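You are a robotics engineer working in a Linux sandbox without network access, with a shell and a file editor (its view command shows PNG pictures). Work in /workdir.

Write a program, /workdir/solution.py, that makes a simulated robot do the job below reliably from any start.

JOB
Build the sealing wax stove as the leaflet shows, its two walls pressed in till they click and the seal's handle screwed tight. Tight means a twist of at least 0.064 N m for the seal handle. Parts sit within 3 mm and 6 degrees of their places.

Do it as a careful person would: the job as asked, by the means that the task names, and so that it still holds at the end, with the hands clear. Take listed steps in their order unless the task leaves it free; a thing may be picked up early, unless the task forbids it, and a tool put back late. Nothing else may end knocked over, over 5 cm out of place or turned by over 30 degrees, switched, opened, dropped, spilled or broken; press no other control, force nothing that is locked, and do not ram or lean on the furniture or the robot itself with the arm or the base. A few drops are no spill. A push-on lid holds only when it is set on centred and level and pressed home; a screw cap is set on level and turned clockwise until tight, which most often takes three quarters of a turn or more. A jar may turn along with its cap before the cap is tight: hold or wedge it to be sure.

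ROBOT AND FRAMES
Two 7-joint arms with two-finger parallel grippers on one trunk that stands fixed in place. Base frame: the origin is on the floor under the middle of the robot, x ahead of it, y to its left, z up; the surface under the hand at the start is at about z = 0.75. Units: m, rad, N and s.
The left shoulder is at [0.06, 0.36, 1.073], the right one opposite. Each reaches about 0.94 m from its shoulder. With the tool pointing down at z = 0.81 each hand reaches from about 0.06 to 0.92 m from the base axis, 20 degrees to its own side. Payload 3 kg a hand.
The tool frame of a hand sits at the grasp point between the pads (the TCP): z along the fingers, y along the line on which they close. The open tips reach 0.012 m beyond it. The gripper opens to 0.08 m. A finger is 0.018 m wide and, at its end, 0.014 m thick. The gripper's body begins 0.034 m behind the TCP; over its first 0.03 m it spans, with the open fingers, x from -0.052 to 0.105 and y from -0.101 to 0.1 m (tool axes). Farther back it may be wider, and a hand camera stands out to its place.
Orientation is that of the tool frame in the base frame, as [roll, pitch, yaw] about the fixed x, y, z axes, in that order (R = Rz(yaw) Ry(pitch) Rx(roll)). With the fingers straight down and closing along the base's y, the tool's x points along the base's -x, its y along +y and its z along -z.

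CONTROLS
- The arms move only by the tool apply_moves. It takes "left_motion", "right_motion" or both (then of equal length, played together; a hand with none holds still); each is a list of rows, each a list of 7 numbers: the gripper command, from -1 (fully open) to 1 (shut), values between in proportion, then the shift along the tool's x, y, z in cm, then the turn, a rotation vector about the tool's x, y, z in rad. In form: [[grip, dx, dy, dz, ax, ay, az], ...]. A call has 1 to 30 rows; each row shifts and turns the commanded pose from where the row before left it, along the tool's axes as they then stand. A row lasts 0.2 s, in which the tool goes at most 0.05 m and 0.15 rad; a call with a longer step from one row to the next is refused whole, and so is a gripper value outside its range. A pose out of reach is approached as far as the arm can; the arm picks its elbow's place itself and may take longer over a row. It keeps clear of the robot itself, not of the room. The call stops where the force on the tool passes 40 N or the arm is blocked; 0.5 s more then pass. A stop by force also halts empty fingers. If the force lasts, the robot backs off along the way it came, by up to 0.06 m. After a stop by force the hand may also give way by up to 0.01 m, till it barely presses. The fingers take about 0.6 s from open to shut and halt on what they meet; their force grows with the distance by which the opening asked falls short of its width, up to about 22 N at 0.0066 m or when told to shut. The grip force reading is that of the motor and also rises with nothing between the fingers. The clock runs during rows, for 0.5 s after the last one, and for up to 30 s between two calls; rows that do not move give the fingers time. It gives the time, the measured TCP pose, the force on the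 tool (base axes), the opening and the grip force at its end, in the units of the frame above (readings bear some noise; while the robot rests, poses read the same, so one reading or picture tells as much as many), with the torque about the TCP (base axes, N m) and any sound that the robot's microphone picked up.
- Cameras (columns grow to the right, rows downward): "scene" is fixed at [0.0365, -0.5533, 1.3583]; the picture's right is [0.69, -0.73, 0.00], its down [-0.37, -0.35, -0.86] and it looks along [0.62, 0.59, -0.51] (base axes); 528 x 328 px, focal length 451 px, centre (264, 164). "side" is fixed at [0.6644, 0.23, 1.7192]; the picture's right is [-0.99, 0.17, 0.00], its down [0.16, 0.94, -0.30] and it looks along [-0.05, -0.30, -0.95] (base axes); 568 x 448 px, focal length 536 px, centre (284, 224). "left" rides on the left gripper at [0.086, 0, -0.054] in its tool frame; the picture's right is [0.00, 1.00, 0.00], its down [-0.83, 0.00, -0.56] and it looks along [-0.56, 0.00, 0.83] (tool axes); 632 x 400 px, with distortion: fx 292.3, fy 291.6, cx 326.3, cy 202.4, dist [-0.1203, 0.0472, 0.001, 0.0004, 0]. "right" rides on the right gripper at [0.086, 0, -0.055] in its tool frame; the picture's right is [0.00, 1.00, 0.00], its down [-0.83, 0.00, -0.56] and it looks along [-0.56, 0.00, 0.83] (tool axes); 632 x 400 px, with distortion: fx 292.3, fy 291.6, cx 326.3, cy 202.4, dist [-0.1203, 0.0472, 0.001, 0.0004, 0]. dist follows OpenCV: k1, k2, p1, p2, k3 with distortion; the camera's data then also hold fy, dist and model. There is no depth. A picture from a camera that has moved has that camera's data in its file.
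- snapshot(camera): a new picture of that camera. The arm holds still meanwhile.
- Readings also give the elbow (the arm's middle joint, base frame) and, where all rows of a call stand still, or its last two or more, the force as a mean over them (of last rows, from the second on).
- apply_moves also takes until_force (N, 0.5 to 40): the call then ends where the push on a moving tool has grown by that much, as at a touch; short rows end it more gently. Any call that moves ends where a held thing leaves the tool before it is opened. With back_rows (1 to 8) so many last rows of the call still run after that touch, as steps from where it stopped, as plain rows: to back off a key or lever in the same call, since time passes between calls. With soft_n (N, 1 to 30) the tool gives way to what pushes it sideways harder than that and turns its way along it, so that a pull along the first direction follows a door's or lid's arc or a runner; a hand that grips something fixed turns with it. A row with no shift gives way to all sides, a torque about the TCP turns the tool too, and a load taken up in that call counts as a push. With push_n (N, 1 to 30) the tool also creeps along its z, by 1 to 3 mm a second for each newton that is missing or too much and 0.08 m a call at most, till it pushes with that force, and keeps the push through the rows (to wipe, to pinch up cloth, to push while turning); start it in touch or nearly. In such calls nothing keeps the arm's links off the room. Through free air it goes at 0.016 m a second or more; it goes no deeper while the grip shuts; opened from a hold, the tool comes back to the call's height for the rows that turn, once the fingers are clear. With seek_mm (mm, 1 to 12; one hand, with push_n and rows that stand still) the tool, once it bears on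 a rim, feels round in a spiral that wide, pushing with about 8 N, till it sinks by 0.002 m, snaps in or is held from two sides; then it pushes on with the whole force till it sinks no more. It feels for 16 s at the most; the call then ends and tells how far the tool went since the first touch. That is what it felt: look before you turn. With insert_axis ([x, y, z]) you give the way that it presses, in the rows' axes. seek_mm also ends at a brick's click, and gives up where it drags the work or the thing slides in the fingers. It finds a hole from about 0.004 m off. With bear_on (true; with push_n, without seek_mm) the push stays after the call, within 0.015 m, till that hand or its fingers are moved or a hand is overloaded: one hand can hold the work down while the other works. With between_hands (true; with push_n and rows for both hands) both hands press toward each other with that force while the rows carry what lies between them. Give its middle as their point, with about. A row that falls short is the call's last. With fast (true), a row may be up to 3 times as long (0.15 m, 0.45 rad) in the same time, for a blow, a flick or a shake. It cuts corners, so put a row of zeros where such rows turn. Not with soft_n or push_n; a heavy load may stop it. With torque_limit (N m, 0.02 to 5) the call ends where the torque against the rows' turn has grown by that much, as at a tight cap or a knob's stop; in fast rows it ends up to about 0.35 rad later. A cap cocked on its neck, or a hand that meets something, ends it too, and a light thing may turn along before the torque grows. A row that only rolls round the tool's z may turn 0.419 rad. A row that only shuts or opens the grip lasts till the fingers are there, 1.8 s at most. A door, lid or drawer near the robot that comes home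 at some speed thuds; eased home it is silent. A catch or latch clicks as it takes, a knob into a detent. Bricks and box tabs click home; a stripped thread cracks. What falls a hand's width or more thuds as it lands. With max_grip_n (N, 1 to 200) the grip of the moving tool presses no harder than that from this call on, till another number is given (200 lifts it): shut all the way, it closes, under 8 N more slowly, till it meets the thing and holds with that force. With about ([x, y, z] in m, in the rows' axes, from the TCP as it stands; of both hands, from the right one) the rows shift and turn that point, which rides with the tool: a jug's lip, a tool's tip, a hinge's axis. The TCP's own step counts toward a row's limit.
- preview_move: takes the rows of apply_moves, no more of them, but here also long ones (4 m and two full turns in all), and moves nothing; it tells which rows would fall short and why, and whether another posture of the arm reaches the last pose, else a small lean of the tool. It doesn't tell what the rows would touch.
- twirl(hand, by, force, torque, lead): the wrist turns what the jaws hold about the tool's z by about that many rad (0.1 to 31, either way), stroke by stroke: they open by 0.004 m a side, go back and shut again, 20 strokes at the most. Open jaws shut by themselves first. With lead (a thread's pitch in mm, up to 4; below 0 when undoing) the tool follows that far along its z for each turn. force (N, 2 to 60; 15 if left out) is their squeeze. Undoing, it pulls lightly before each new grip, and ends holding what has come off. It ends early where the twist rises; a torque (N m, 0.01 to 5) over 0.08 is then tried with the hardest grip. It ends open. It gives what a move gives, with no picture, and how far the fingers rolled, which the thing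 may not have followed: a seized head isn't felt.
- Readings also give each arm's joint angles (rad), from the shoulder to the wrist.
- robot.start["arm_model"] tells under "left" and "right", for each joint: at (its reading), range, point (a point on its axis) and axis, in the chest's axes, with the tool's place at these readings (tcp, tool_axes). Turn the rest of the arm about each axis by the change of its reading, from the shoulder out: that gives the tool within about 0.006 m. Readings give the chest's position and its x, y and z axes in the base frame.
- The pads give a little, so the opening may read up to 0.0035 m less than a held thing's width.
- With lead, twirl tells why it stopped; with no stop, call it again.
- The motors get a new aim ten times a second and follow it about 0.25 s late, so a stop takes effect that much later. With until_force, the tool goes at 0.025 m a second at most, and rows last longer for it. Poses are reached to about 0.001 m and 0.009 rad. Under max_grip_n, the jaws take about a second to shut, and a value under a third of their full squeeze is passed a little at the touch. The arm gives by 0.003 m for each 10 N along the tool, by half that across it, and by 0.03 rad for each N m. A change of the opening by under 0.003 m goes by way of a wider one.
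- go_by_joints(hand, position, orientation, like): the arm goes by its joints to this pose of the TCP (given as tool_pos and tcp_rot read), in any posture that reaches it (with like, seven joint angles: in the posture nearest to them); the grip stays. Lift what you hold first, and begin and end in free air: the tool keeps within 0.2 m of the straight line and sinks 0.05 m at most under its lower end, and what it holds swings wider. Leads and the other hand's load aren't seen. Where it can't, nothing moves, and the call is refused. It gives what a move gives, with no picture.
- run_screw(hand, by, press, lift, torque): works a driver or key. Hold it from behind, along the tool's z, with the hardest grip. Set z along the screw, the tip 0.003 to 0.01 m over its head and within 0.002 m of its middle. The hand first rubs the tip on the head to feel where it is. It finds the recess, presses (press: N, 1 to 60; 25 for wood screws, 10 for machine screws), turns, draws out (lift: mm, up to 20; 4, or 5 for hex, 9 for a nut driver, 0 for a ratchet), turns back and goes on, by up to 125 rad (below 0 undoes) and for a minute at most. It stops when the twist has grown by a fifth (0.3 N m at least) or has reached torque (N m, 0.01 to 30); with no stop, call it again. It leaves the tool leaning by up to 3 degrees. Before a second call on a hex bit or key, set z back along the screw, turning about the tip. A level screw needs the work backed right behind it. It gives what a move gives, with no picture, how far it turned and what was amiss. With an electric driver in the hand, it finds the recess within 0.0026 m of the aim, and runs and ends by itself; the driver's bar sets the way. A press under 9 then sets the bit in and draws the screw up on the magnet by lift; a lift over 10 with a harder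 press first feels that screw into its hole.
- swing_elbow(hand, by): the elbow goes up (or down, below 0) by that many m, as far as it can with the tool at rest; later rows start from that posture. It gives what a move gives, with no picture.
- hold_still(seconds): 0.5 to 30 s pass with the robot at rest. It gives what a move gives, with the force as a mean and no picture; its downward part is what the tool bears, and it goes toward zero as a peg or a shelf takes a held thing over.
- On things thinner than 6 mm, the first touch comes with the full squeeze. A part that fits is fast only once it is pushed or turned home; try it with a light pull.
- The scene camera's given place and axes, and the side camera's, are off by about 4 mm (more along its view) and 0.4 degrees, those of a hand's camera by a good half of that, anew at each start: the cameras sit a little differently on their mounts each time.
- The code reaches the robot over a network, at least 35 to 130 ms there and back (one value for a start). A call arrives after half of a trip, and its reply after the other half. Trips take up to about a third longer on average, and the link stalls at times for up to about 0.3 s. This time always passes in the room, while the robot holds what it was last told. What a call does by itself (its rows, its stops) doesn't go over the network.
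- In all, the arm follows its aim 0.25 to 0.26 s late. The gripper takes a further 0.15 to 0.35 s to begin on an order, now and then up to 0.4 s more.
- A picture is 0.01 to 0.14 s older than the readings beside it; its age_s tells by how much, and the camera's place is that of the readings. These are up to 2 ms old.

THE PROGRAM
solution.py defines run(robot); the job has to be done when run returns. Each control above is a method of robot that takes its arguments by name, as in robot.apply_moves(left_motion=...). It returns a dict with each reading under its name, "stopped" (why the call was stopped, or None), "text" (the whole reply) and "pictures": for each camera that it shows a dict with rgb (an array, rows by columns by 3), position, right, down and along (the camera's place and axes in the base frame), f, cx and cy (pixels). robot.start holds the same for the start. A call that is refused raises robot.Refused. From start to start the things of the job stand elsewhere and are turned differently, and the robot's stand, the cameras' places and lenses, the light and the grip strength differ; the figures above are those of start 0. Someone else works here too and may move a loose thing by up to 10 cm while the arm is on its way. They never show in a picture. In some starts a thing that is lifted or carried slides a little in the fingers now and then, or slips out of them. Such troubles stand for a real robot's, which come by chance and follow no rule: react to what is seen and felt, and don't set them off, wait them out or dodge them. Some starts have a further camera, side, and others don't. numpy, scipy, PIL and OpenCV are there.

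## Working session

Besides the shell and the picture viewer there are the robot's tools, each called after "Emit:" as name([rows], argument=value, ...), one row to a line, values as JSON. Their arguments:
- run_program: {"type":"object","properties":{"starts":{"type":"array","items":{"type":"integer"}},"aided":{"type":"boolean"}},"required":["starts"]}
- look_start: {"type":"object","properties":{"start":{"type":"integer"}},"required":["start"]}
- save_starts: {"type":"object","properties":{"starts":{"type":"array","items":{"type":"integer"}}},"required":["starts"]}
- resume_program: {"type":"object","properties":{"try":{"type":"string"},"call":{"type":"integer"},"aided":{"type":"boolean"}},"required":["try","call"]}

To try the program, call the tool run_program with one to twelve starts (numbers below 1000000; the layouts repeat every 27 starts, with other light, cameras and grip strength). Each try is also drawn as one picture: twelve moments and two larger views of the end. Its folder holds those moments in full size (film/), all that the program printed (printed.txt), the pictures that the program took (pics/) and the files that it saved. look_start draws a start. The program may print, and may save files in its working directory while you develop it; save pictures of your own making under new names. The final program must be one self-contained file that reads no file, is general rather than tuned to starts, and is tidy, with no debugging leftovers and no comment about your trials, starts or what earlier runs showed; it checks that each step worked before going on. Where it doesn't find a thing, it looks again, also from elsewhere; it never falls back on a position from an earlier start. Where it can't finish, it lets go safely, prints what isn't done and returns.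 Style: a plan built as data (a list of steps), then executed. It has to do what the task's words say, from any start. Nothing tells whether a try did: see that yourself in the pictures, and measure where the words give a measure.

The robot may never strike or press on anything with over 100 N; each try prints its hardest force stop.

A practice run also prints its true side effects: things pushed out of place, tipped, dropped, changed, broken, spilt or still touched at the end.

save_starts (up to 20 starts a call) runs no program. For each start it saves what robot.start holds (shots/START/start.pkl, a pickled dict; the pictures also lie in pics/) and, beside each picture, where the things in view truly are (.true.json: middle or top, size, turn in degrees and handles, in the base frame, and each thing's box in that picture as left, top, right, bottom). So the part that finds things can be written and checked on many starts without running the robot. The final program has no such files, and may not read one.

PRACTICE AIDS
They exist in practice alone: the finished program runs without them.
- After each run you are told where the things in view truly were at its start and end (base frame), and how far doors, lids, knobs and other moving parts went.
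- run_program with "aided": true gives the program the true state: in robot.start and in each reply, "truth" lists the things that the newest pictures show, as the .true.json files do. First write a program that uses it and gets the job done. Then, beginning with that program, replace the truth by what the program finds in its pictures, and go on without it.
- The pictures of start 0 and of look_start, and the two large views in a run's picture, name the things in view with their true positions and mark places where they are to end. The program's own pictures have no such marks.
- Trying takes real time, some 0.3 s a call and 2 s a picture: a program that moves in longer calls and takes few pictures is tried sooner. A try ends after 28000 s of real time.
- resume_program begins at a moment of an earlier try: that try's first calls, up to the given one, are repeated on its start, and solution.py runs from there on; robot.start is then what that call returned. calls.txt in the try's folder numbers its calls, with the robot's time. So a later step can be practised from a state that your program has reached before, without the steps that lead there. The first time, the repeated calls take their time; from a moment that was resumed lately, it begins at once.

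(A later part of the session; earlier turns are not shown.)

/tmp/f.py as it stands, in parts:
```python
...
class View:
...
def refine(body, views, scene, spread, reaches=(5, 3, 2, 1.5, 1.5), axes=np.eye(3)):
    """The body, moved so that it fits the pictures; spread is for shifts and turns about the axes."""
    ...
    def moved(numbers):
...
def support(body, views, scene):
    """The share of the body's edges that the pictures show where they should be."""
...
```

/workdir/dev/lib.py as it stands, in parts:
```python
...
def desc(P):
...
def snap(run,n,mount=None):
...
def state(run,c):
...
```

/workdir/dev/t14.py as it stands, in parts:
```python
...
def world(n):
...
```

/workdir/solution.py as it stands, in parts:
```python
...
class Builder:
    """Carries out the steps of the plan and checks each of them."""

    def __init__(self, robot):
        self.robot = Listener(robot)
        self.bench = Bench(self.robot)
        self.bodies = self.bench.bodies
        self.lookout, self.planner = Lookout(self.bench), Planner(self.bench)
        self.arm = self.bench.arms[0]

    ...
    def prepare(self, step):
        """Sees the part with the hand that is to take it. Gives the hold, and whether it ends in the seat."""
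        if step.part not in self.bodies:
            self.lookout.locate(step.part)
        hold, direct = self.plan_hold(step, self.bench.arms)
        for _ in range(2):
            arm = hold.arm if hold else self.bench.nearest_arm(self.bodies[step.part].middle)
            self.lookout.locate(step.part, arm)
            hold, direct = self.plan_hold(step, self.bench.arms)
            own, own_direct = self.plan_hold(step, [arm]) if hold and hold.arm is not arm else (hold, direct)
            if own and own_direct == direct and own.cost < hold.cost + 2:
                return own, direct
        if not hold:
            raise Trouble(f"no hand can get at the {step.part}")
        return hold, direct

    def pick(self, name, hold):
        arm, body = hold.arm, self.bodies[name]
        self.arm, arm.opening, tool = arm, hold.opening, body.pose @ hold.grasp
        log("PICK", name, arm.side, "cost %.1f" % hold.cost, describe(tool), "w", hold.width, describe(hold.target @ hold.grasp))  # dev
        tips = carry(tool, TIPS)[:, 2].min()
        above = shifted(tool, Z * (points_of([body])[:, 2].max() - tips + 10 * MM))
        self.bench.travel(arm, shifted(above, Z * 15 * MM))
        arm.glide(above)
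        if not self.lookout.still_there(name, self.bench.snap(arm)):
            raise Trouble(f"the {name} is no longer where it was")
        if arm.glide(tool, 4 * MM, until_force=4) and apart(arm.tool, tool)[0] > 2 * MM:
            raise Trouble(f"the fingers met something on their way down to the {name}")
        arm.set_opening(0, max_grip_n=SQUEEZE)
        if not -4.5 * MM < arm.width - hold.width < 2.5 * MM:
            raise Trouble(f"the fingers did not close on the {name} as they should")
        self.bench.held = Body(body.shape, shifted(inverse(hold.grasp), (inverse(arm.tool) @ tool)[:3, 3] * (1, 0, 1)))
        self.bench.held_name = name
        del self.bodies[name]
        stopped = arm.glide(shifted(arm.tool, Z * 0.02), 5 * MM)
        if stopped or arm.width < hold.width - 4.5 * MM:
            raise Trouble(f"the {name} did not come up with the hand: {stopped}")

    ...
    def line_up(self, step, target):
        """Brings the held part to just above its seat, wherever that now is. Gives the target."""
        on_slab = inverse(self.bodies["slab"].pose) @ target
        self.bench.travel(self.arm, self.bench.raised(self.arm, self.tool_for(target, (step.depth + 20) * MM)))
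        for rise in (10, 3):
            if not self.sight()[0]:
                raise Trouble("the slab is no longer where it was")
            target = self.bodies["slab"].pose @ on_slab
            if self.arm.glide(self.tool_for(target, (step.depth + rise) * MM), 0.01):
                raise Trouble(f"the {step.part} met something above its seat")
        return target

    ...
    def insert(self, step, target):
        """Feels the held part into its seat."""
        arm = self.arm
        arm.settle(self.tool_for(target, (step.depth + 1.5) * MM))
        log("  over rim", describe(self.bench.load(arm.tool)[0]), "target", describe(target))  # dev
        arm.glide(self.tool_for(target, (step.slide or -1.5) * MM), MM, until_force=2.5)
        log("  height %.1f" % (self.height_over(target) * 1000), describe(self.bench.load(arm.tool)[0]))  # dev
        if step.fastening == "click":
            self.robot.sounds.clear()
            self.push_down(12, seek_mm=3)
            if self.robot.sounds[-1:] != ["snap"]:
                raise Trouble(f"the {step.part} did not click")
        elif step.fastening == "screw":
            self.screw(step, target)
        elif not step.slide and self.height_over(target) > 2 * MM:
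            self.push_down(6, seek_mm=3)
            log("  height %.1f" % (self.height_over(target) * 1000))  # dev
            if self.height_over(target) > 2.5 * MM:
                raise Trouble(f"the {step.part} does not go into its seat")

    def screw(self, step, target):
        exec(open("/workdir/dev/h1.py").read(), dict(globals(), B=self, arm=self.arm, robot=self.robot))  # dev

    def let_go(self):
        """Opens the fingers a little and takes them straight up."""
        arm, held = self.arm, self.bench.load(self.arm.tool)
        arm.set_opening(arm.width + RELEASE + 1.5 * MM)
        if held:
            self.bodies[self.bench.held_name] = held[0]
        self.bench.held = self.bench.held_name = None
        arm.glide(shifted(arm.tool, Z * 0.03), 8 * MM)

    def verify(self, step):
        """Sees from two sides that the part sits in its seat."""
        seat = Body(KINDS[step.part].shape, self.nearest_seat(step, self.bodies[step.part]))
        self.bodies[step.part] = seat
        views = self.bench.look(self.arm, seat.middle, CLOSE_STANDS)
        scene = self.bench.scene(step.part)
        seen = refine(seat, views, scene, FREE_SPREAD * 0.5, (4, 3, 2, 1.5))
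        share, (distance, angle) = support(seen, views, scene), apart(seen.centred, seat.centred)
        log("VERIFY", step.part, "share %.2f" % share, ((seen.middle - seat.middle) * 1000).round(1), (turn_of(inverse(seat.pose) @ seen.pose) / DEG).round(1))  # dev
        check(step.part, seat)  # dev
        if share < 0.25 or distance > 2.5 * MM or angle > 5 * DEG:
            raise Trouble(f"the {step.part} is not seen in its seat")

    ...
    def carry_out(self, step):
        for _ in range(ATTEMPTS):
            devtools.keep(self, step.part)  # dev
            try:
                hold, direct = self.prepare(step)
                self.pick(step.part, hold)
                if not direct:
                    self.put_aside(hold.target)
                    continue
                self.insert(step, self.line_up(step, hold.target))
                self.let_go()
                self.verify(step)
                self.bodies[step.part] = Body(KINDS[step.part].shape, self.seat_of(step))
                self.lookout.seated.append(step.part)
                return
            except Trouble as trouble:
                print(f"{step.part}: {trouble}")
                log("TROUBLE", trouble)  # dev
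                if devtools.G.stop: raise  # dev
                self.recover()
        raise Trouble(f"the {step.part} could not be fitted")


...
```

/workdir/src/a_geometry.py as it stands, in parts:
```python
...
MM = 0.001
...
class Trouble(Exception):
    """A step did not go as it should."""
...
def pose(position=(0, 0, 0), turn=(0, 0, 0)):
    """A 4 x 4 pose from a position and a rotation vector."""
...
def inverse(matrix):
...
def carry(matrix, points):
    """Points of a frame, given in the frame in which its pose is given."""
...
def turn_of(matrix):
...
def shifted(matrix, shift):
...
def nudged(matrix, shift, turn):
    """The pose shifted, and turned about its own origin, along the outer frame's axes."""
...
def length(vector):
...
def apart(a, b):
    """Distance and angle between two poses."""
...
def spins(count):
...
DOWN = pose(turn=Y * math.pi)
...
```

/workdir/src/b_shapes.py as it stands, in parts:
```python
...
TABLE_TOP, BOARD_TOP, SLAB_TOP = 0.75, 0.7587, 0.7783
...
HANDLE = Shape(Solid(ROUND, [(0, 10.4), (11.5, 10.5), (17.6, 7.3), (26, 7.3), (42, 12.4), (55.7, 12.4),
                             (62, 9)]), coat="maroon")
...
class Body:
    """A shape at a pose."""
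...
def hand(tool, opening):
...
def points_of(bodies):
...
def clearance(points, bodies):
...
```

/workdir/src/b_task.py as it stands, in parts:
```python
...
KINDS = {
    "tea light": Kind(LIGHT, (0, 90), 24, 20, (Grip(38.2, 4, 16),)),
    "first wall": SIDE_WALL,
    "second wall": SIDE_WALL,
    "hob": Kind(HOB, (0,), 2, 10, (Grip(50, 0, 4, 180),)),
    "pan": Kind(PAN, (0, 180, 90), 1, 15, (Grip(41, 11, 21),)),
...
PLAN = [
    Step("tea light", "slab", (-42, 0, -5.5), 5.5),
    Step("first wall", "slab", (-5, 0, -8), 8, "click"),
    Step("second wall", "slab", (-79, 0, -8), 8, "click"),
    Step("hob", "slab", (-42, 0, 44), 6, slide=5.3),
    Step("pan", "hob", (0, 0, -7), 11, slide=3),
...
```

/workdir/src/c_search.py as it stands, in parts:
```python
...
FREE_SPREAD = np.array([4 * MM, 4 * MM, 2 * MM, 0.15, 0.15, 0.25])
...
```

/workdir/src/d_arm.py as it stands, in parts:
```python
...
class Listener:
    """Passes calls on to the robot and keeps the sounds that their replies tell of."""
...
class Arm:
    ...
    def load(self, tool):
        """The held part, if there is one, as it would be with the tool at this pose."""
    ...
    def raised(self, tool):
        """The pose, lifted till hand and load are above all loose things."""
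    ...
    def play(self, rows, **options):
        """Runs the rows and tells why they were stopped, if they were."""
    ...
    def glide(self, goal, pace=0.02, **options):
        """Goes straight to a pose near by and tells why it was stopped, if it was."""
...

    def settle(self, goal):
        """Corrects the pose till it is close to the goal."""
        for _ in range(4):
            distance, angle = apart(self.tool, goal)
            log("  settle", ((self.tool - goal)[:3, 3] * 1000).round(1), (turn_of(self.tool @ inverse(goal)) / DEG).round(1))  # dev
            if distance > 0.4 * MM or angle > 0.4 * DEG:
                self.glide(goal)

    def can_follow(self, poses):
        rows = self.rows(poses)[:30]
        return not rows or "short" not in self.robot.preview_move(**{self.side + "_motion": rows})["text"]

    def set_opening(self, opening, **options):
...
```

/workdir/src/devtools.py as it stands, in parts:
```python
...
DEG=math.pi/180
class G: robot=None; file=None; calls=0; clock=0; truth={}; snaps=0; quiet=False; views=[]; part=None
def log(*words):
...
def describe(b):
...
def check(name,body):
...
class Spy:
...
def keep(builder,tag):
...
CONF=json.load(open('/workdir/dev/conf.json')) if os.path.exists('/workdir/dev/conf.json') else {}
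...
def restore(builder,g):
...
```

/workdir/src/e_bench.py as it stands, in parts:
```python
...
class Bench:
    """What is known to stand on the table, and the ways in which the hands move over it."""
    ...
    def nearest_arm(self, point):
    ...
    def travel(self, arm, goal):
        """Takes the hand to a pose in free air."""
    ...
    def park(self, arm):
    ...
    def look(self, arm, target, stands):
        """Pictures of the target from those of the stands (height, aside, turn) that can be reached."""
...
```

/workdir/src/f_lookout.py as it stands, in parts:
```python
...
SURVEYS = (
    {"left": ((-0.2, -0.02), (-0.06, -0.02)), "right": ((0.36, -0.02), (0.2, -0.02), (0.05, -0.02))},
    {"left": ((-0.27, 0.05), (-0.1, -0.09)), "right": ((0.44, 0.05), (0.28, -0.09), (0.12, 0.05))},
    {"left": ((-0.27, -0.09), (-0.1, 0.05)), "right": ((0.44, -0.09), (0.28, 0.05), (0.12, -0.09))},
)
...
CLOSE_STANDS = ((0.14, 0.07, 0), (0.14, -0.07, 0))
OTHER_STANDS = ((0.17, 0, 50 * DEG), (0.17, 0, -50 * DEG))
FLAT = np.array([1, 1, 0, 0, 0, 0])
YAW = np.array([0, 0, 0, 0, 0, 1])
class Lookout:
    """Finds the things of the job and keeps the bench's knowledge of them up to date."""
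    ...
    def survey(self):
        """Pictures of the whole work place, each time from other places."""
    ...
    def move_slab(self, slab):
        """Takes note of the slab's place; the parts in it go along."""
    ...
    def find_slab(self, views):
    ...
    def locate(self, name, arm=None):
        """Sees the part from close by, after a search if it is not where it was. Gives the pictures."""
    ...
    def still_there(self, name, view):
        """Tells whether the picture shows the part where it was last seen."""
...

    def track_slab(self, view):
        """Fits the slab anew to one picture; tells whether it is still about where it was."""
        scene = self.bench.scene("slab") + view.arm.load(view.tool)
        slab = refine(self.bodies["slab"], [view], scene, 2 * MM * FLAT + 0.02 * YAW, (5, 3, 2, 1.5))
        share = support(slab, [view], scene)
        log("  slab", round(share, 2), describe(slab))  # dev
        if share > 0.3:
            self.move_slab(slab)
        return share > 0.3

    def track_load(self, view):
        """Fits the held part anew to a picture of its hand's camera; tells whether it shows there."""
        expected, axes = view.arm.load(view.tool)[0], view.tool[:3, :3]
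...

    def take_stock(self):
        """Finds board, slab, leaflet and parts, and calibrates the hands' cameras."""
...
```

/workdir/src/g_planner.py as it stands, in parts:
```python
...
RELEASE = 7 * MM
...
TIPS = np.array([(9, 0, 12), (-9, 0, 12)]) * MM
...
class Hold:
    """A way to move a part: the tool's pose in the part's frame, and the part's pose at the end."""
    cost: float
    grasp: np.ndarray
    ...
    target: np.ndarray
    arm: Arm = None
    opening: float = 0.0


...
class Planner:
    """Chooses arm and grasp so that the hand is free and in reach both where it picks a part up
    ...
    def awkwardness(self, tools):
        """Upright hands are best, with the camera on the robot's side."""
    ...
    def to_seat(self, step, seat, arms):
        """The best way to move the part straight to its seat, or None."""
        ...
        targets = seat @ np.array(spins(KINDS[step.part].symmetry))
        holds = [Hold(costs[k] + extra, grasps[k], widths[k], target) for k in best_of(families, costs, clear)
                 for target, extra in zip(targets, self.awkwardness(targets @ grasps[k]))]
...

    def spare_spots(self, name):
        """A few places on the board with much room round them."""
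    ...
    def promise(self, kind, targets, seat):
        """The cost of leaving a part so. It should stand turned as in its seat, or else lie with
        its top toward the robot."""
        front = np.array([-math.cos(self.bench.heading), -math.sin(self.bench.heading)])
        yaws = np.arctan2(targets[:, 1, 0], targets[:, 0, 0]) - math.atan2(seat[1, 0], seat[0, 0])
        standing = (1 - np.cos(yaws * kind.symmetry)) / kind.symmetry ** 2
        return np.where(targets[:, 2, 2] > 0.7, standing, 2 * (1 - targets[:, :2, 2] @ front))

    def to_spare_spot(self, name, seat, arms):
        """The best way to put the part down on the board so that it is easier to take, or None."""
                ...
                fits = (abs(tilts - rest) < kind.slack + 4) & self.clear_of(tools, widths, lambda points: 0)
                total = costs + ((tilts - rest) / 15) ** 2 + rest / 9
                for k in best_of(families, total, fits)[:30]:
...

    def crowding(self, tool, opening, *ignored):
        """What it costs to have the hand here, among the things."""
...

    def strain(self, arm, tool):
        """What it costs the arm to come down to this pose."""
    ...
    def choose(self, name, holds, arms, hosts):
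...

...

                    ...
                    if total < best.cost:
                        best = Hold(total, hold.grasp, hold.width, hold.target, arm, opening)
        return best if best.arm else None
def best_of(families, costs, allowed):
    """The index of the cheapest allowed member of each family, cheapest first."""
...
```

```bash
cd /workdir/src; cat > /workdir/dev/ed.py <<'E'
def edit(f,*pairs):
    f='/workdir/src/'+f; s=open(f).read()
    for a,b in pairs:
        assert a in s,(f,a)
        s=s.replace(a,b)
    open(f,'w').write(s)
def between(f,a,b,new):
    f='/workdir/src/'+f; s=open(f).read(); i=s.index(a); j=s.index(b,i) if b else len(s)
    open(f,'w').write(s[:i]+new+s[j:])
E
PYTHONPATH=/workdir/dev python - <<'E'
from ed import *
edit('g_planner.py',("or else lie with\n        its top toward the robot.","or else lie\n        along the board."),
("2 * (1 - targets[:, :2, 2] @ front))","3 * abs(targets[:, :2, 2] @ front))"),("rest / 9","rest / 5"),
("front = np.array([-math.cos(self.bench.heading), -math.sin(self.bench.heading)])","front = np.array([math.cos(self.bench.heading), math.sin(self.bench.heading)])"),
('''    def crowding(self''','''    def easiest(self, tools, opening, arms, *ignored):
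        """Of these poses and arms, the pair that costs least."""
        options = [(self.awkwardness(tool) + self.crowding(tool, opening, *ignored) + self.strain(arm, tool), arm, tool)
                   for tool in tools for arm in arms]
        cost, arm, tool = min(options, key=lambda option: option[0], default=(math.inf, None, None))
        if cost == math.inf:
            raise Trouble("there is no room for the hand")
        return arm, tool

    def way_down(self, name, arm, target):
        """Where on the board the held part can be put, tilted as it would be at the target."""
        level = pose(-target[:3, 3]) @ target
        level = shifted(level, -Z * points_of([Body(arm.held.shape, level)])[:, 2].min())
        tools = [pose(spot) @ spin @ level @ inverse(arm.held.pose) for spot in self.spare_spots(name) for spin in spins(8)]
        return self.easiest(tools, arm.width + RELEASE, [arm])[1] @ arm.held.pose

    def to_press(self, name):
        """The arm, and the pose in which its shut fingers touch the top of a wall."""
        top = self.bench.bodies[name].pose @ pose(Z * 58 * MM)
        tools = [top @ spin @ pose(turn=X * lean * DEG) @ DOWN @ pose(-Z * 12 * MM) for spin in spins(4) for lean in (0, 15, -15)]
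        return self.easiest(tools, 0, self.bench.arms, name, "hob")

    def crowding(self'''))
between('f_lookout.py','    def track_slab(','    def track_load','''    def track_slab(self, views):
        """Fits the slab anew to the pictures; tells whether it is still about where it was."""
        scene = self.bench.scene("slab") + [body for view in views for body in view.arm.load(view.tool)]
        slab = refine(self.bodies["slab"], views, scene, 2 * MM * FLAT + 0.02 * YAW, (5, 3, 2, 1.5))
        share = support(slab, views, scene)
        log("  slab", round(share, 2), describe(slab))  # dev
        if share > 0.3:
            self.move_slab(slab)
        return share > 0.3

    def follow_slab(self, arm):
        """Finds the slab after it has been moved."""
        for stands in (CLOSE_STANDS[:0], *SURVEYS):
            views = self.survey() if stands else self.bench.look(arm, self.bodies["slab"].middle, WIDE_STANDS)
            if self.find_slab(views):
                if self.track_slab(self.bench.look(arm, self.bodies["slab"].middle, CLOSE_STANDS)):
                    return
        raise Trouble("the slab is not to be seen")

    def shows_seated(self, name, views):
        """Tells whether the pictures show the part where its seat is."""
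        seat, scene = self.bodies[name], self.bench.scene(name)
        seen = refine(seat, views, scene, FREE_SPREAD * 0.5, (4, 3, 2, 1.5))
        share, shift = support(seen, views, scene), seen.middle - seat.middle
        turn = turn_of(inverse(seat.pose) @ seen.pose)
        log("VERIFY", name, "share %.2f" % share, (shift * 1000).round(1), (turn / DEG).round(1))  # dev
        check(name, seat)  # dev
        return share > 0.35 and length(shift[:2]) < 2.5 * MM and abs(shift[2]) < 2 * MM \\
            and length(turn[:2]) < 6 * DEG and abs(turn[2]) < 4 * DEG

''')
edit('f_lookout.py',("FLAT = np.array","WIDE_STANDS = ((0.27, 0.06, 0), (0.27, -0.06, 0))\nFLAT = np.array"),
('''        for stands in (CLOSE_STANDS[:0], *SURVEYS):
            views = self.survey() if stands else self''','''        for attempt in range(1 + len(SURVEYS)):
            views = self.survey() if attempt else self'''))
E
cat > h_builder.py <<'E'
from g_planner import *  # dev


# ---------------------------------------------------------------------------- building

ATTEMPTS = 8
SQUEEZE = 15
TIGHT = 0.064


class Builder:
    """Carries out the steps of the plan and checks each of them."""

    def __init__(self, robot):
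        self.robot = Listener(robot)
        self.bench = Bench(self.robot)
        self.lookout, self.planner = Lookout(self.bench), Planner(self.bench)
        self.bodies, self.seated = self.bench.bodies, self.lookout.seated
        self.arm = self.bench.arms[0]

    def seat_of(self, step):
        return self.bodies[step.host].pose @ pose(np.array(step.place) * MM)

    def plan_hold(self, step, arms):
        seat = self.seat_of(step)
        return self.planner.to_seat(step, seat, arms) or self.planner.to_spare_spot(step.part, seat, arms)

    def prepare(self, step):
        """Sees the part with the hand that is to take it, and gives the hold."""
        if step.part not in self.bodies:
            self.lookout.locate(step.part)
        hold = self.plan_hold(step, self.bench.arms)
        for _ in range(2):
            arm = hold.arm if hold else self.bench.nearest_arm(self.bodies[step.part].middle)
            self.lookout.locate(step.part, arm)
            hold = self.plan_hold(step, self.bench.arms)
            own = self.plan_hold(step, [arm]) if hold and hold.arm is not arm else hold
            if own and own.direct == hold.direct and own.cost < hold.cost + 2:
                return own
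        if not hold:
            raise Trouble(f"no hand can get at the {step.part}")
        return hold

    def pick(self, name, hold):
        arm, body = hold.arm, self.bodies[name]
        self.arm, arm.opening, tool = arm, hold.opening, body.pose @ hold.grasp
        log("PICK", name, arm.side, "cost %.1f" % hold.cost, describe(tool), "w%.0f" % (hold.width * 1000), describe(hold.target @ hold.grasp), "" if hold.direct else "ASIDE")  # dev
        above = shifted(tool, Z * (points_of([body])[:, 2].max() - carry(tool, TIPS)[:, 2].min() + 10 * MM))
        self.bench.travel(arm, shifted(above, Z * 15 * MM))
        arm.glide(above)
        if not self.lookout.still_there(name, self.bench.snap(arm)):
            raise Trouble(f"the {name} is no longer where it was")
        if arm.glide(tool, 4 * MM, until_force=4) and apart(arm.tool, tool)[0] > 2 * MM:
            raise Trouble(f"the fingers met something on their way down to the {name}")
        arm.set_opening(0, max_grip_n=SQUEEZE)
        if not -4.5 * MM < arm.width - hold.width < 2.5 * MM:
            raise Trouble(f"the fingers did not close on the {name} as they should")
        arm.held = Body(body.shape, shifted(inverse(hold.grasp), (inverse(arm.tool) @ tool)[:3, 3] * (1, 0, 1)))
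        del self.bodies[name]
        if arm.glide(shifted(arm.tool, Z * 0.02), 5 * MM) or not self.holds(hold):
            raise Trouble(f"the {name} did not come up with the hand")

    def holds(self, hold):
        return bool(self.arm.held) and self.arm.width > hold.width - 4.5 * MM

    def tool_for(self, target, rise=0.0):
        """The tool's pose that has the held part at the target, or so many mm above it."""
        return shifted(target, Z * rise * MM) @ inverse(self.arm.held.pose)

    def height_over(self, target):
        """How many mm the held part is above the target."""
        return (self.arm.load(self.arm.tool)[0].middle - carry(target, self.arm.held.shape.middle))[2] / MM

    def line_up(self, step, on_slab):
        """Brings the held part to just above its seat, and gives the pose that it will have there."""
        arm, target = self.arm, self.bodies["slab"].pose @ on_slab
        self.bench.travel(arm, arm.raised(self.tool_for(target, step.depth + 20)))
        for rise in (10, 3):
            view = self.bench.snap(arm)
            if not self.lookout.track_load(view):
                raise Trouble(f"the {step.part} does not show between the fingers")
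            if not self.lookout.track_slab([view]):
                self.lookout.follow_slab(arm)
                raise Trouble("the slab was no longer where it had been")
            target = self.bodies["slab"].pose @ on_slab
            if arm.glide(self.tool_for(target, step.depth + rise), 4 * MM, until_force=5):
                raise Trouble(f"the {step.part} met something above its seat")
        arm.settle(self.tool_for(target, step.depth + 1.5))
        return target

    def push_down(self, force, **options):
        rows, down = self.arm.rows([], still=3), -self.arm.tool[2, :3]
        return self.arm.play(rows, push_n=force, insert_axis=down.tolist(), **options)

    def insert(self, step, target):
        """Feels the held part into its seat."""
        log("  over rim", describe(self.arm.load(self.arm.tool)[0]), "target", describe(target))  # dev
        self.arm.glide(self.tool_for(target, step.slide or -1.5), MM, until_force=2.5)
        log("  height %.1f" % self.height_over(target))  # dev
        if step.fastening == "click":
            self.push_down(12, seek_mm=3)
            if self.height_over(target) > 2.5:
                raise Trouble(f"the {step.part} does not go into its slot")
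        elif step.fastening == "screw":
            self.screw(step, target)
        elif not step.slide and self.height_over(target) > 2:
            self.push_down(6, seek_mm=3)
            log("  height %.1f" % self.height_over(target))  # dev
            if self.height_over(target) > step.depth - 1:
                raise Trouble(f"the {step.part} does not go into its well")

    def screw(self, step, target):
        exec(open("/workdir/dev/h1.py").read(), dict(globals(), B=self, arm=self.arm, robot=self.robot))  # dev

    def let_go(self, name):
        """Opens the fingers a little and takes them straight up."""
        arm = self.arm
        if arm.opening < arm.width:
            arm.set_opening(arm.width + RELEASE + 1.5 * MM)
        for body in arm.load(arm.tool):
            self.bodies[name] = body
        arm.held = None
        arm.glide(shifted(arm.tool, Z * 0.03), 8 * MM)

    def put_down(self, name, target):
        self.bench.travel(self.arm, self.arm.raised(self.tool_for(target, 25)))
        self.lookout.track_load(self.bench.snap(self.arm))
        self.arm.glide(self.tool_for(target, 8), 5 * MM, until_force=4)
        self.arm.glide(self.tool_for(target, -5), MM, until_force=2.5)
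        self.let_go(name)

    def put_in(self, step, hold):
        """Takes the held part to its seat, with a few tries."""
        on_slab = inverse(self.bodies["slab"].pose) @ hold.target
        for tries_left in (2, 1, 0):
            try:
                self.insert(step, self.line_up(step, on_slab))
                return self.let_go(step.part)
            except Trouble as trouble:
                if not tries_left or not self.holds(hold):
                    raise
                print(f"Trying again, as {trouble}.")
                log("TROUBLE", trouble)  # dev
                self.arm.glide(shifted(self.arm.tool, Z * 0.02), 5 * MM)

    def free_hand(self, name, hold):
        """Leaves the hand empty and clear after trouble."""
        if hold and self.holds(hold):
            self.arm.glide(shifted(self.arm.tool, Z * 0.02), 5 * MM)
            return self.put_down(name, self.planner.way_down(name, self.arm, hold.target))
        for body in self.arm.load(self.arm.tool):
            self.arm.held = None
            self.bodies[name] = Body(body.shape, shifted(body.pose, Z * (BOARD_TOP - points_of([body])[:, 2].min())))
        self.let_go(name)

    def verify(self, step):
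        """Sees from two sides, or else from two more, that the part sits in its seat."""
        self.bodies[step.part] = Body(KINDS[step.part].shape, self.seat_of(step))
        self.seated.append(step.part)
        for stands in (CLOSE_STANDS, OTHER_STANDS):
            views = self.bench.look(self.arm, self.bodies[step.part].middle, stands)
            if views and self.lookout.track_slab(views) and self.lookout.shows_seated(step.part, views):
                return
        self.seated.remove(step.part)
        raise Trouble(f"the {step.part} is not seen in its seat")

    def press_walls(self):
        """Presses on the walls for as long as not all of them have been heard to click and stay."""
        walls = [step.part for step in PLAN if step.fastening == "click" and step.part in self.seated]
        for name in walls[::-1] * 3:
            if self.robot.sounds.count("snap") - self.robot.sounds.count("pop") >= len(walls):
                return
            self.arm, tool = self.planner.to_press(name)
            log("PRESS", name, self.arm.side, describe(tool))  # dev
            self.arm.opening = 0
            self.bench.travel(self.arm, shifted(tool, Z * 0.02))
            self.arm.glide(shifted(tool, Z * 5 * MM), 5 * MM)
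            self.arm.glide(shifted(tool, -Z * 3 * MM), MM, until_force=2.5)
            self.push_down(10)
            self.arm.glide(shifted(self.arm.tool, Z * 0.02), 4 * MM)
        if self.robot.sounds.count("snap") - self.robot.sounds.count("pop") < len(walls):
            raise Trouble("a wall does not stay clicked in")

    def carry_out(self, step):
        devtools.G.part = step.part  # dev
        for _ in range(ATTEMPTS):
            devtools.keep(self, step.part)  # dev
            hold = None
            try:
                hold = self.prepare(step)
                self.pick(step.part, hold)
                if hold.direct:
                    self.put_in(step, hold)
                    return self.verify(step)
                self.put_down(step.part, hold.target)
            except Trouble as trouble:
                print(f"Trying again, as {trouble}.")
                log("TROUBLE", trouble)  # dev
                self.free_hand(step.part, hold)
        raise Trouble(f"the {step.part} could not be fitted")

    def build(self):
        if not devtools.restore(self, globals()):  # dev
            self.lookout.take_stock()
        for step in PLAN:
            if step.part in self.seated or step.part not in devtools.CONF.get('only', step.part): continue  # dev
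            self.carry_out(step)
            self.press_walls()


def run(robot):
    robot = devtools.Spy(robot)  # dev
    builder = Builder(robot)
    try:
        builder.build()
    except Trouble as trouble:
        left = [step.part for step in PLAN if step.part not in builder.seated]
        print(f"Stopped, as {trouble}. Not done: {', '.join(left)}.")
    for arm in builder.bench.arms:
        builder.bench.park(arm)
E
PYTHONPATH=/workdir/dev python - <<'E'
from ed import *
edit('g_planner.py',('''    """A way to move a part: the tool's pose in the part's frame, and the part's pose at the end."""''','''    """A way to move a part: the tool's pose in the part's frame, and the part's pose at the end,
    which is its seat if the way is direct."""'''),
("    arm: Arm = None\n","    direct: bool = False\n    arm: Arm = None\n"),
("widths[k], target) for k in best_of(families, costs, clear)","widths[k], target, True) for k in best_of(families, costs, clear)"),
("hold.target, arm, opening)","hold.target, hold.direct, arm, opening)"))
between('d_arm.py','    def settle(','    def can_follow','''    def settle(self, goal):
        """Corrects the pose till it is close to the goal."""
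        for _ in range(4):
            if length((self.tool - goal)[:2, 3]) > 0.45 * MM or apart(self.tool, goal)[1] > 0.5 * DEG:
                self.glide(nudged(goal, 0.3 * (self.tool - goal)[:3, 3], (0, 0, 0)))

''')
E
cd ../dev; cat > t17.py <<'E'
from lib import *
import devtools; devtools.G.quiet=True
run='011_start9'; full=state(run,243)
for c,ns in ((65,(17,18)),(96,(24,25)),(126,(31,32)),(155,(38,39)),(184,(45,46)),(213,(52,53)),(243,(59,60))):
    st=state(run,c); vs=[snap(run,n) for n in ns]; o=''
    for s in PLAN:
        B=dict(st['bodies']); seat=full['bodies'][s.part] if s.part!='seal handle' else Body(HANDLE,full['bodies']['seal head'].pose@pose(Z*.014))
        sc=[b for n,b in B.items() if n!=s.part]
        seen=refine(seat,vs,sc,FREE_SPREAD*.5,(4,3,2,1.5))
        o+=' %s%s %.2f/%.1f'%('*' if s.part in st['seated'] else '',s.part.split()[-1][:4],support(seen,vs,sc),length(seen.middle-seat.middle)*1000)
    print(o)
E
python t17.py; cd ..; python build.py dev "only=seal head,seal handle"; python -c "import solution"
```

```text
 *ligh 0.64/2.3 wall 0.05/1.3 wall 0.08/0.8 hob 0.11/1.0 pan 0.06/1.0 pot 0.23/2.3 head 0.12/0.8 hand 0.12/0.6
 *ligh 0.71/1.5 *wall 0.58/1.2 wall 0.13/2.7 hob 0.12/0.5 pan 0.10/1.1 pot 0.25/2.2 head 0.18/1.7 hand 0.08/0.9
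 *ligh 0.67/1.6 *wall 0.65/1.5 *wall 0.61/1.5 hob 0.17/1.3 pan 0.09/1.2 pot 0.20/2.0 head 0.23/1.1 hand 0.10/0.2
 *ligh 0.69/1.5 *wall 0.49/1.3 *wall 0.50/1.8 *hob 0.67/1.8 pan 0.19/1.3 pot 0.24/2.1 head 0.17/1.0 hand 0.10/0.3
 *ligh 0.32/1.4 *wall 0.47/1.0 *wall 0.53/1.9 *hob 0.54/1.8 *pan 0.63/1.8 pot 0.21/2.3 head 0.16/1.8 hand 0.10/0.5
 *ligh 0.57/1.1 *wall 0.45/1.3 *wall 0.62/1.0 *hob 0.54/1.6 *pan 0.55/1.5 *pot 0.61/0.7 head 0.18/1.2 hand 0.09/0.6
 *ligh 0.53/2.0 *wall 0.56/1.3 *wall 0.53/0.7 *hob 0.62/2.0 *pan 0.64/1.9 *pot 0.62/0.5 *head 0.58/1.0 hand 0.19/1.9
dev 1758 lines
```

Emit:
run_program(starts=[14,20], aided=true)

```text
start 14: the program ran to its end; ended at 379 s after 200 calls; force stops 0; side effects: none; picture: runs/016_start14/film.png
truly, at the start (base frame, m): stone slab middle [0.676, 0.102, 0.769], turned -88.0 degrees; tea light middle [0.625, -0.082, 0.767], turned -126.0 degrees; hob plate middle [0.583, 0.303, 0.769], turned -88.0 degrees; melting pan middle [0.532, -0.062, 0.765], turned -2.0 degrees; wax bead pot middle [0.75, -0.032, 0.773], turned 120.0 degrees; six-sided seal head middle [0.573, 0.222, 0.77], turned 43.0 degrees; side wall middle [0.691, 0.337, 0.788], turned -88.0 degrees; side wall middle [0.694, 0.277, 0.788], turned -88.0 degrees; seal handle middle [0.66, -0.163, 0.79], turned 106.0 degrees; blue project board middle [0.646, 0.1, 0.759], turned -88.0 degrees; wax stove leaflet middle [0.885, 0.06, 0.883], turned -90.0 degrees; index card middle [0.84, 0.34, 0.751], turned -87.0 degrees
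truly, at the end (base frame, m): stone slab middle [0.676, 0.101, 0.769], turned -88.0 degrees; tea light middle [0.625, -0.082, 0.767], turned -126.0 degrees; hob plate middle [0.583, 0.302, 0.769], turned -88.0 degrees; melting pan middle [0.531, -0.062, 0.764], turned -5.0 degrees; wax bead pot middle [0.75, -0.032, 0.773], turned 120.0 degrees; six-sided seal head middle [0.654, 0.038, 0.784], turned 153.0 degrees; side wall middle [0.692, 0.337, 0.788], turned -88.0 degrees; side wall middle [0.694, 0.277, 0.788], turned -88.0 degrees; seal handle middle [0.654, 0.038, 0.818], turned 113.0 degrees
truly, parts that move: print key slides from 0 (shut) to 2 (open) mm: -0 at the start, -0 to -0 on the way, -0 at the end

start 20: the program ran to its end; ended at 477 s after 147 calls; force stops 0; side effects: none; picture: runs/016_start20/film.png
truly, at the start (base frame, m): stone slab middle [0.682, -0.074, 0.769], turned -91.0 degrees; tea light middle [0.533, -0.1, 0.764], turned -42.0 degrees; hob plate middle [0.602, 0.133, 0.769], turned -91.0 degrees; melting pan middle [0.539, -0.215, 0.771], turned 78.0 degrees; wax bead pot middle [0.507, -0.348, 0.764], turned 109.0 degrees; six-sided seal head middle [0.626, -0.222, 0.77], turned -36.0 degrees; side wall middle [0.712, 0.16, 0.788], turned -91.0 degrees; side wall middle [0.711, 0.1, 0.788], turned -91.0 degrees; seal handle middle [0.748, -0.295, 0.79], turned -142.0 degrees; index card middle [0.84, 0.19, 0.751], turned -87.0 degrees; blue project board middle [0.652, -0.074, 0.759], turned -91.0 degrees; index card middle [0.96, 0.19, 0.751], turned -90.0 degrees; wax stove leaflet middle [0.893, -0.094, 0.883], turned -89.0 degrees
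truly, at the end (base frame, m): stone slab middle [0.682, -0.074, 0.769], turned -91.0 degrees; tea light middle [0.532, -0.1, 0.764], turned -41.0 degrees; hob plate middle [0.602, 0.133, 0.769], turned -91.0 degrees; melting pan middle [0.538, -0.214, 0.771], turned 79.0 degrees; wax bead pot middle [0.507, -0.348, 0.764], turned 109.0 degrees; six-sided seal head middle [0.656, -0.136, 0.784], turned -34.0 degrees; side wall middle [0.712, 0.16, 0.788], turned -91.0 degrees; side wall middle [0.711, 0.1, 0.788], turned -91.0 degrees; seal handle middle [0.656, -0.136, 0.818], turned -139.0 degrees
Trying again, as the seal handle did not come up with the hand.
```

```bash
cd /workdir; for s in 14 20; do sed -n '/STATE seal handle/,$p' runs/016_start$s/log.txt | grep -e EXP -e TROUBLE -e VERIFY -e height -e "left the" | cut -c1-260 | sed 's/; the commanded.*\] (/ (/'; echo; done
```

```text
 166.4 c106 s27   height 8.1
 166.4 c107 s28 EXP start z845.1 yaw2 F [0.1, -0.3, -0.1] M [-0.03, -0.03, 0.0] stopped in row 5 (right hand): the force on the tool changed by as much as was asked (0.825, 112.0) (0.784, 152.0)
 183.7 c109 s29 EXP seek z843.5 yaw1 F [2.1, 4.5, 3.5] M [0.25, -0.1, -0.02]  ['the right tool went since the first touch: [-0.0008, -0.0024, -0.0015]'] (0.825, 107.0) (0.784, 153.0)
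 186.2 c111 s30 EXP back z842.4 yaw71 F [-0.9, -1.6, 2.5] M [0.03, 0.01, -0.06]  [] (0.825, 119.0) (0.784, 156.0)
 190.7 c113 s31 EXP turn lim 0.08 z842.5 yaw-78 F [-0.1, 0.8, 2.7] M [0.08, -0.05, 0.05]  [] (0.826, -33.0) (0.786, 151.0)
 202.0 c118 s32 EXP turn lim 0.08 z841.1 yaw-80 F [-0.4, 0.0, 1.5] M [-0.05, 0.0, 0.01]  [] (0.825, 174.0) (0.786, 152.0)
 214.2 c123 s33 EXP turn lim 0.08 z839.0 yaw-80 F [-1.3, 0.8, 2.7] M [-0.04, 0.04, 0.0]  [] (0.825, 24.0) (0.786, 151.0)
 225.6 c128 s34 EXP turn lim 0.08 z837.1 yaw-80 F [-0.4, 0.3, 5.0] M [-0.05, 0.06, -0.01]  [] (0.824, -126.0) (0.786, 152.0)
 237.8 c133 s35 EXP turn lim 0.08 z835.3 yaw-80 F [0.0, 1.4, 3.2] M [0.02, -0.01, 0.0]  [] (0.824, 84.0) (0.786, 151.0)
 249.5 c138 s36 EXP turn lim 0.08 z833.9 yaw-80 F [-1.4, 1.0, 4.8] M [0.02, 0.12, 0.06]  [] (0.823, -65.0) (0.786, 151.0)
 261.2 c143 s37 EXP turn lim 0.08 z832.6 yaw-80 F [-2.0, 0.7, 4.0] M [-0.01, 0.07, 0.03]  [] (0.823, 145.0) (0.786, 151.0)
 273.5 c148 s38 EXP turn lim 0.08 z830.8 yaw-80 F [-3.9, 1.0, 4.8] M [0.0, 0.11, 0.0]  [] (0.822, -4.0) (0.786, 151.0)
 285.8 c153 s39 EXP turn lim 0.08 z829.6 yaw-80 F [-2.2, -1.1, 3.0] M [-0.04, 0.06, -0.01]  [] (0.822, -154.0) (0.786, 151.0)
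 297.1 c158 s40 EXP turn lim 0.08 z828.3 yaw-80 F [-0.9, 0.2, 2.0] M [0.03, 0.06, 0.02]  [] (0.821, 56.0) (0.786, 151.0)
 308.9 c163 s41 EXP turn lim 0.08 z825.3 yaw-80 F [-0.5, 0.1, 2.4] M [-0.01, 0.02, 0.02]  [] (0.821, -94.0) (0.786, 151.0)
 320.2 c168 s42 EXP turn lim 0.08 z822.8 yaw-80 F [-0.6, -0.3, 1.5] M [-0.02, 0.0, 0.02]  [] (0.82, 117.0) (0.786, 150.0)
 332.3 c173 s43 EXP turn lim 0.08 z818.7 yaw-80 F [0.5, 0.9, 2.3] M [0.03, -0.03, 0.01]  [] (0.82, -32.0) (0.787, 150.0)
 344.6 c178 s44 EXP turn lim 0.08 z816.8 yaw-80 F [-2.0, 7.0, 2.7] M [0.2, 0.04, 0.06]  [] (0.819, 180.0) (0.786, 152.0)
 356.6 c183 s45 EXP turn lim 0.08 z814.7 yaw-24 F [0.6, 1.0, 0.6] M [-0.01, 0.02, 0.0] stopped in row 13 (right hand): the torque grew by the amount asked (0.818, 131.0) (0.784, 155.0)
 363.5 c188 s46 EXP turn lim 0.14 z814.8 yaw48 F [0.7, -1.2, 0.1] M [-0.01, -0.03, 0.02] stopped in row 4 (right hand): the torque grew by the amount asked (0.818, 110.0) (0.784, 150.0)
 375.3 c199 s48 VERIFY seal handle share 0.80 [-0.7  0.3  0.9] [-0.2  0.   1.1]

 123.9 c85 s23    > apply r {}  row 7: the held thing left the tool z834.6 F [0.3, -0.4, 1.2] M [0.01, 0.01, 0.01] w0.0
 123.9 c85 s23 TROUBLE the seal handle did not come up with the hand
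 151.3 c107 s28   height 7.5
 151.3 c108 s29 EXP start z847.5 yaw-1 F [-0.1, 0.4, 1.6] M [-0.03, 0.03, 0.0] stopped in row 6 (right hand): the force on the tool changed by as much as was asked (0.825, -137.0) (0.784, -32.0)
 168.6 c110 s30 EXP seek z843.3 yaw-2 F [-0.1, -2.3, 4.8] M [-0.17, 0.04, -0.05]  ['the right tool went since the first touch: [-0.0007, 0.0007, -0.0039]'] (0.825, -137.0) (0.784, -30.0)
 187.2 c112 s31 EXP twirl 0.08 z842.5 yaw-49 F [-0.4, 0.4, -0.5] M [-0.01, -0.04, -0.01]  ['fingers rolled: 3.997', 'strokes: 3'] (0.824, -5.0) (0.784, -34.0)
 206.6 c114 s32 EXP twirl 0.08 z842.3 yaw-97 F [0.2, -0.9, 0.4] M [-0.01, 0.02, -0.03]  ['fingers rolled: 3.997', 'strokes: 2'] (0.824, 127.0) (0.784, -34.0)
 236.3 c116 s33 EXP twirl 0.08 z842.3 yaw33 F [0.3, -0.4, 0.0] M [-0.01, 0.03, 0.02]  ['fingers rolled: 3.997', 'strokes: 3'] (0.823, -102.0) (0.784, -34.0)
 256.5 c118 s34 EXP twirl 0.08 z842.0 yaw-15 F [-0.3, 0.0, 1.5] M [0.05, 0.02, -0.01]  ['fingers rolled: 3.997', 'strokes: 3'] (0.822, 30.0) (0.784, -34.0)
 277.3 c120 s35 EXP twirl 0.08 z841.7 yaw-62 F [-0.2, -0.3, -0.6] M [0.0, -0.02, -0.02]  ['fingers rolled: 3.997', 'strokes: 3'] (0.821, 162.0) (0.784, -34.0)
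 296.3 c122 s36 EXP twirl 0.08 z841.5 yaw-111 F [0.8, -0.3, 0.6] M [0.01, 0.01, 0.03]  ['fingers rolled: 3.997', 'strokes: 2'] (0.82, -67.0) (0.784, -34.0)
 325.2 c124 s37 EXP twirl 0.08 z842.2 yaw20 F [0.5, 0.3, 0.2] M [0.01, -0.01, -0.04]  ['fingers rolled: 3.997', 'strokes: 3'] (0.82, 65.0) (0.784, -34.0)
 345.1 c126 s38 EXP twirl 0.08 z842.4 yaw-28 F [0.0, -0.6, -0.2] M [-0.03, 0.02, 0.0]  ['fingers rolled: 3.997', 'strokes: 3'] (0.819, -164.0) (0.784, -34.0)
 364.9 c128 s39 EXP twirl 0.08 z841.6 yaw-76 F [-0.3, -0.5, -0.6] M [-0.01, 0.0, 0.04]  ['fingers rolled: 3.997', 'strokes: 2'] (0.818, -31.0) (0.784, -33.0)
 391.0 c130 s40 EXP twirl 0.08 z841.5 yaw56 F [0.3, -0.2, 0.2] M [0.0, 0.01, 0.01] the twist at the wrist rose to the torque asked for ['fingers rolled: 1.606', 'strokes: 3'] (0.818, -136.0) (0.784, -30.0)
 404.4 c132 s41 EXP twirl 0.12 z841.5 yaw44 F [1.0, 0.1, 0.2] M [0.01, 0.03, -0.01] the twist at the wrist rose to the torque asked for ['fingers rolled: 0.035', 'strokes: 2'] (0.818, -136.0) (0.784, -31.0)
 418.5 c134 s42 EXP twirl 0.16 z841.3 yaw21 F [-0.1, 0.3, -0.6] M [0.0, 0.02, 0.0] the twist at the wrist rose to the torque asked for ['fingers rolled: 0.209', 'strokes: 2'] (0.818, -136.0) (0.784, -31.0)
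 435.7 c136 s43 EXP twirl 0.20 z841.6 yaw22 F [0.6, 0.2, 0.0] M [0.02, 0.02, 0.01] the twist at the wrist rose to the torque asked for ['fingers rolled: 0.977', 'strokes: 2'] (0.818, -137.0) (0.784, -31.0)
 467.6 c138 s44 EXP twirl 0.24 z841.8 yaw-26 F [0.7, -0.3, -0.4] M [0.03, 0.02, 0.02]  ['fingers rolled: 3.997', 'strokes: 4'] (0.818, -139.0) (0.784, -34.0)
 474.3 c146 s46 VERIFY seal handle share 0.64 [-0.3  0.3  0.2] [-0.5  0.2 -0.5]
```

```bash
cd /workdir
grep -h -A0 " load " runs/016_start*/log.txt runs/012_start9/log.txt | cut -c1-110 | tail -30 | awk '{print}' | tail -14; cd dev; python - <<'E'
from t14 import *
o=[]
for n in range(27):
    B,K=world(n); seat=B.bodies['slab'].pose@pose((0.062,-0.024,0.008+0.048))
    g=[clearance(points_of(hand(seat@s@DOWN,0.034)),[B.bodies['leaflet']]) for s in spins(24)]
    if min(g)<0.019: o.append('%d: %.0f (%d/24 under 8mm)'%(n,min(g)*1000,sum(np.array(g)<0.008)))
print(o)
st=state('011_start9',36); print(desc(st['bodies']['leaflet'].pose), desc(world(9)[0].bodies['leaflet'].pose))
E
grep -h leaflet ../runs/016_start*/log.txt; grep -h "left the" ../runs/01[1256]*/log.txt | grep '>' | cut -c1-150
```

```text
--
 257.6 c176 s12   load [0.41 0.13 0.25] moved [-0.2  0.2  0. ] [-0.1 -0.3  0.1]
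--
 301.5 c206 s18   load [0.64 0.58] moved [-0.2  0.5  0.5] [-0.1 -2.  -0.1]
--
 304.6 c208 s19   load [0.63 0.58 0.6 ] moved [-0.  -0.3  0.2] [ 0.3 -0.2  0.2]
--
 345.7 c237 s25   load [0.58 0.52 0.51] moved [-0.4 -0.5 -0.7] [ 0.5 -0.7  0.9]
--
 348.9 c239 s26   load [0.47 0.19 0.26] moved [ 0.3  0.2 -0.6] [-0.2  1.4  0.4]
--
 413.6 c290 s37   load [0.53 0.42 0.43] moved [-0.   0.1 -0.1] [ 1.2 -0.1 -0. ]
--
 416.5 c292 s38   load [0.51 0.45 0.21] moved [ 0.  -0.2 -0. ] [-0.2  0.   0. ]
['11: 8 (0/24 under 8mm)', '24: 18 (0/24 under 8mm)']
(692.8 -144.1 750.0) tilt 25.0 yaw -90.0 (688.5 -140.0 750.0) tilt 25.0 yaw -90.0
  40.4 c36 s11 leaflet (794.2 61.8 750.0) T25.0 y-89.9
  40.6 c36 s11 leaflet (802.3 -90.8 750.0) T25.0 y-89.1
 387.6 c258 s63    > apply r {}  stopped in row 7 (right hand): the held thing left the tool; the commanded pose is now the measured one z900.6 F [-0.
 387.2 c266 s31    > apply r {}  row 7: the held thing left the tool z899.9 F [0.7, 0.4, -0.3] M [-0.08, 0.05, 0.01] w2.6
 140.4 c89 s23    > apply r {} ['heard: thud'] row 10: the held thing left the tool z899.9 F [-0.3, 0.6, -0.8] M [0.03, 0.01, -0.04] w0.2
 123.9 c85 s23    > apply r {}  row 7: the held thing left the tool z834.6 F [0.3, -0.4, 1.2] M [0.01, 0.01, 0.01] w0.0
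```

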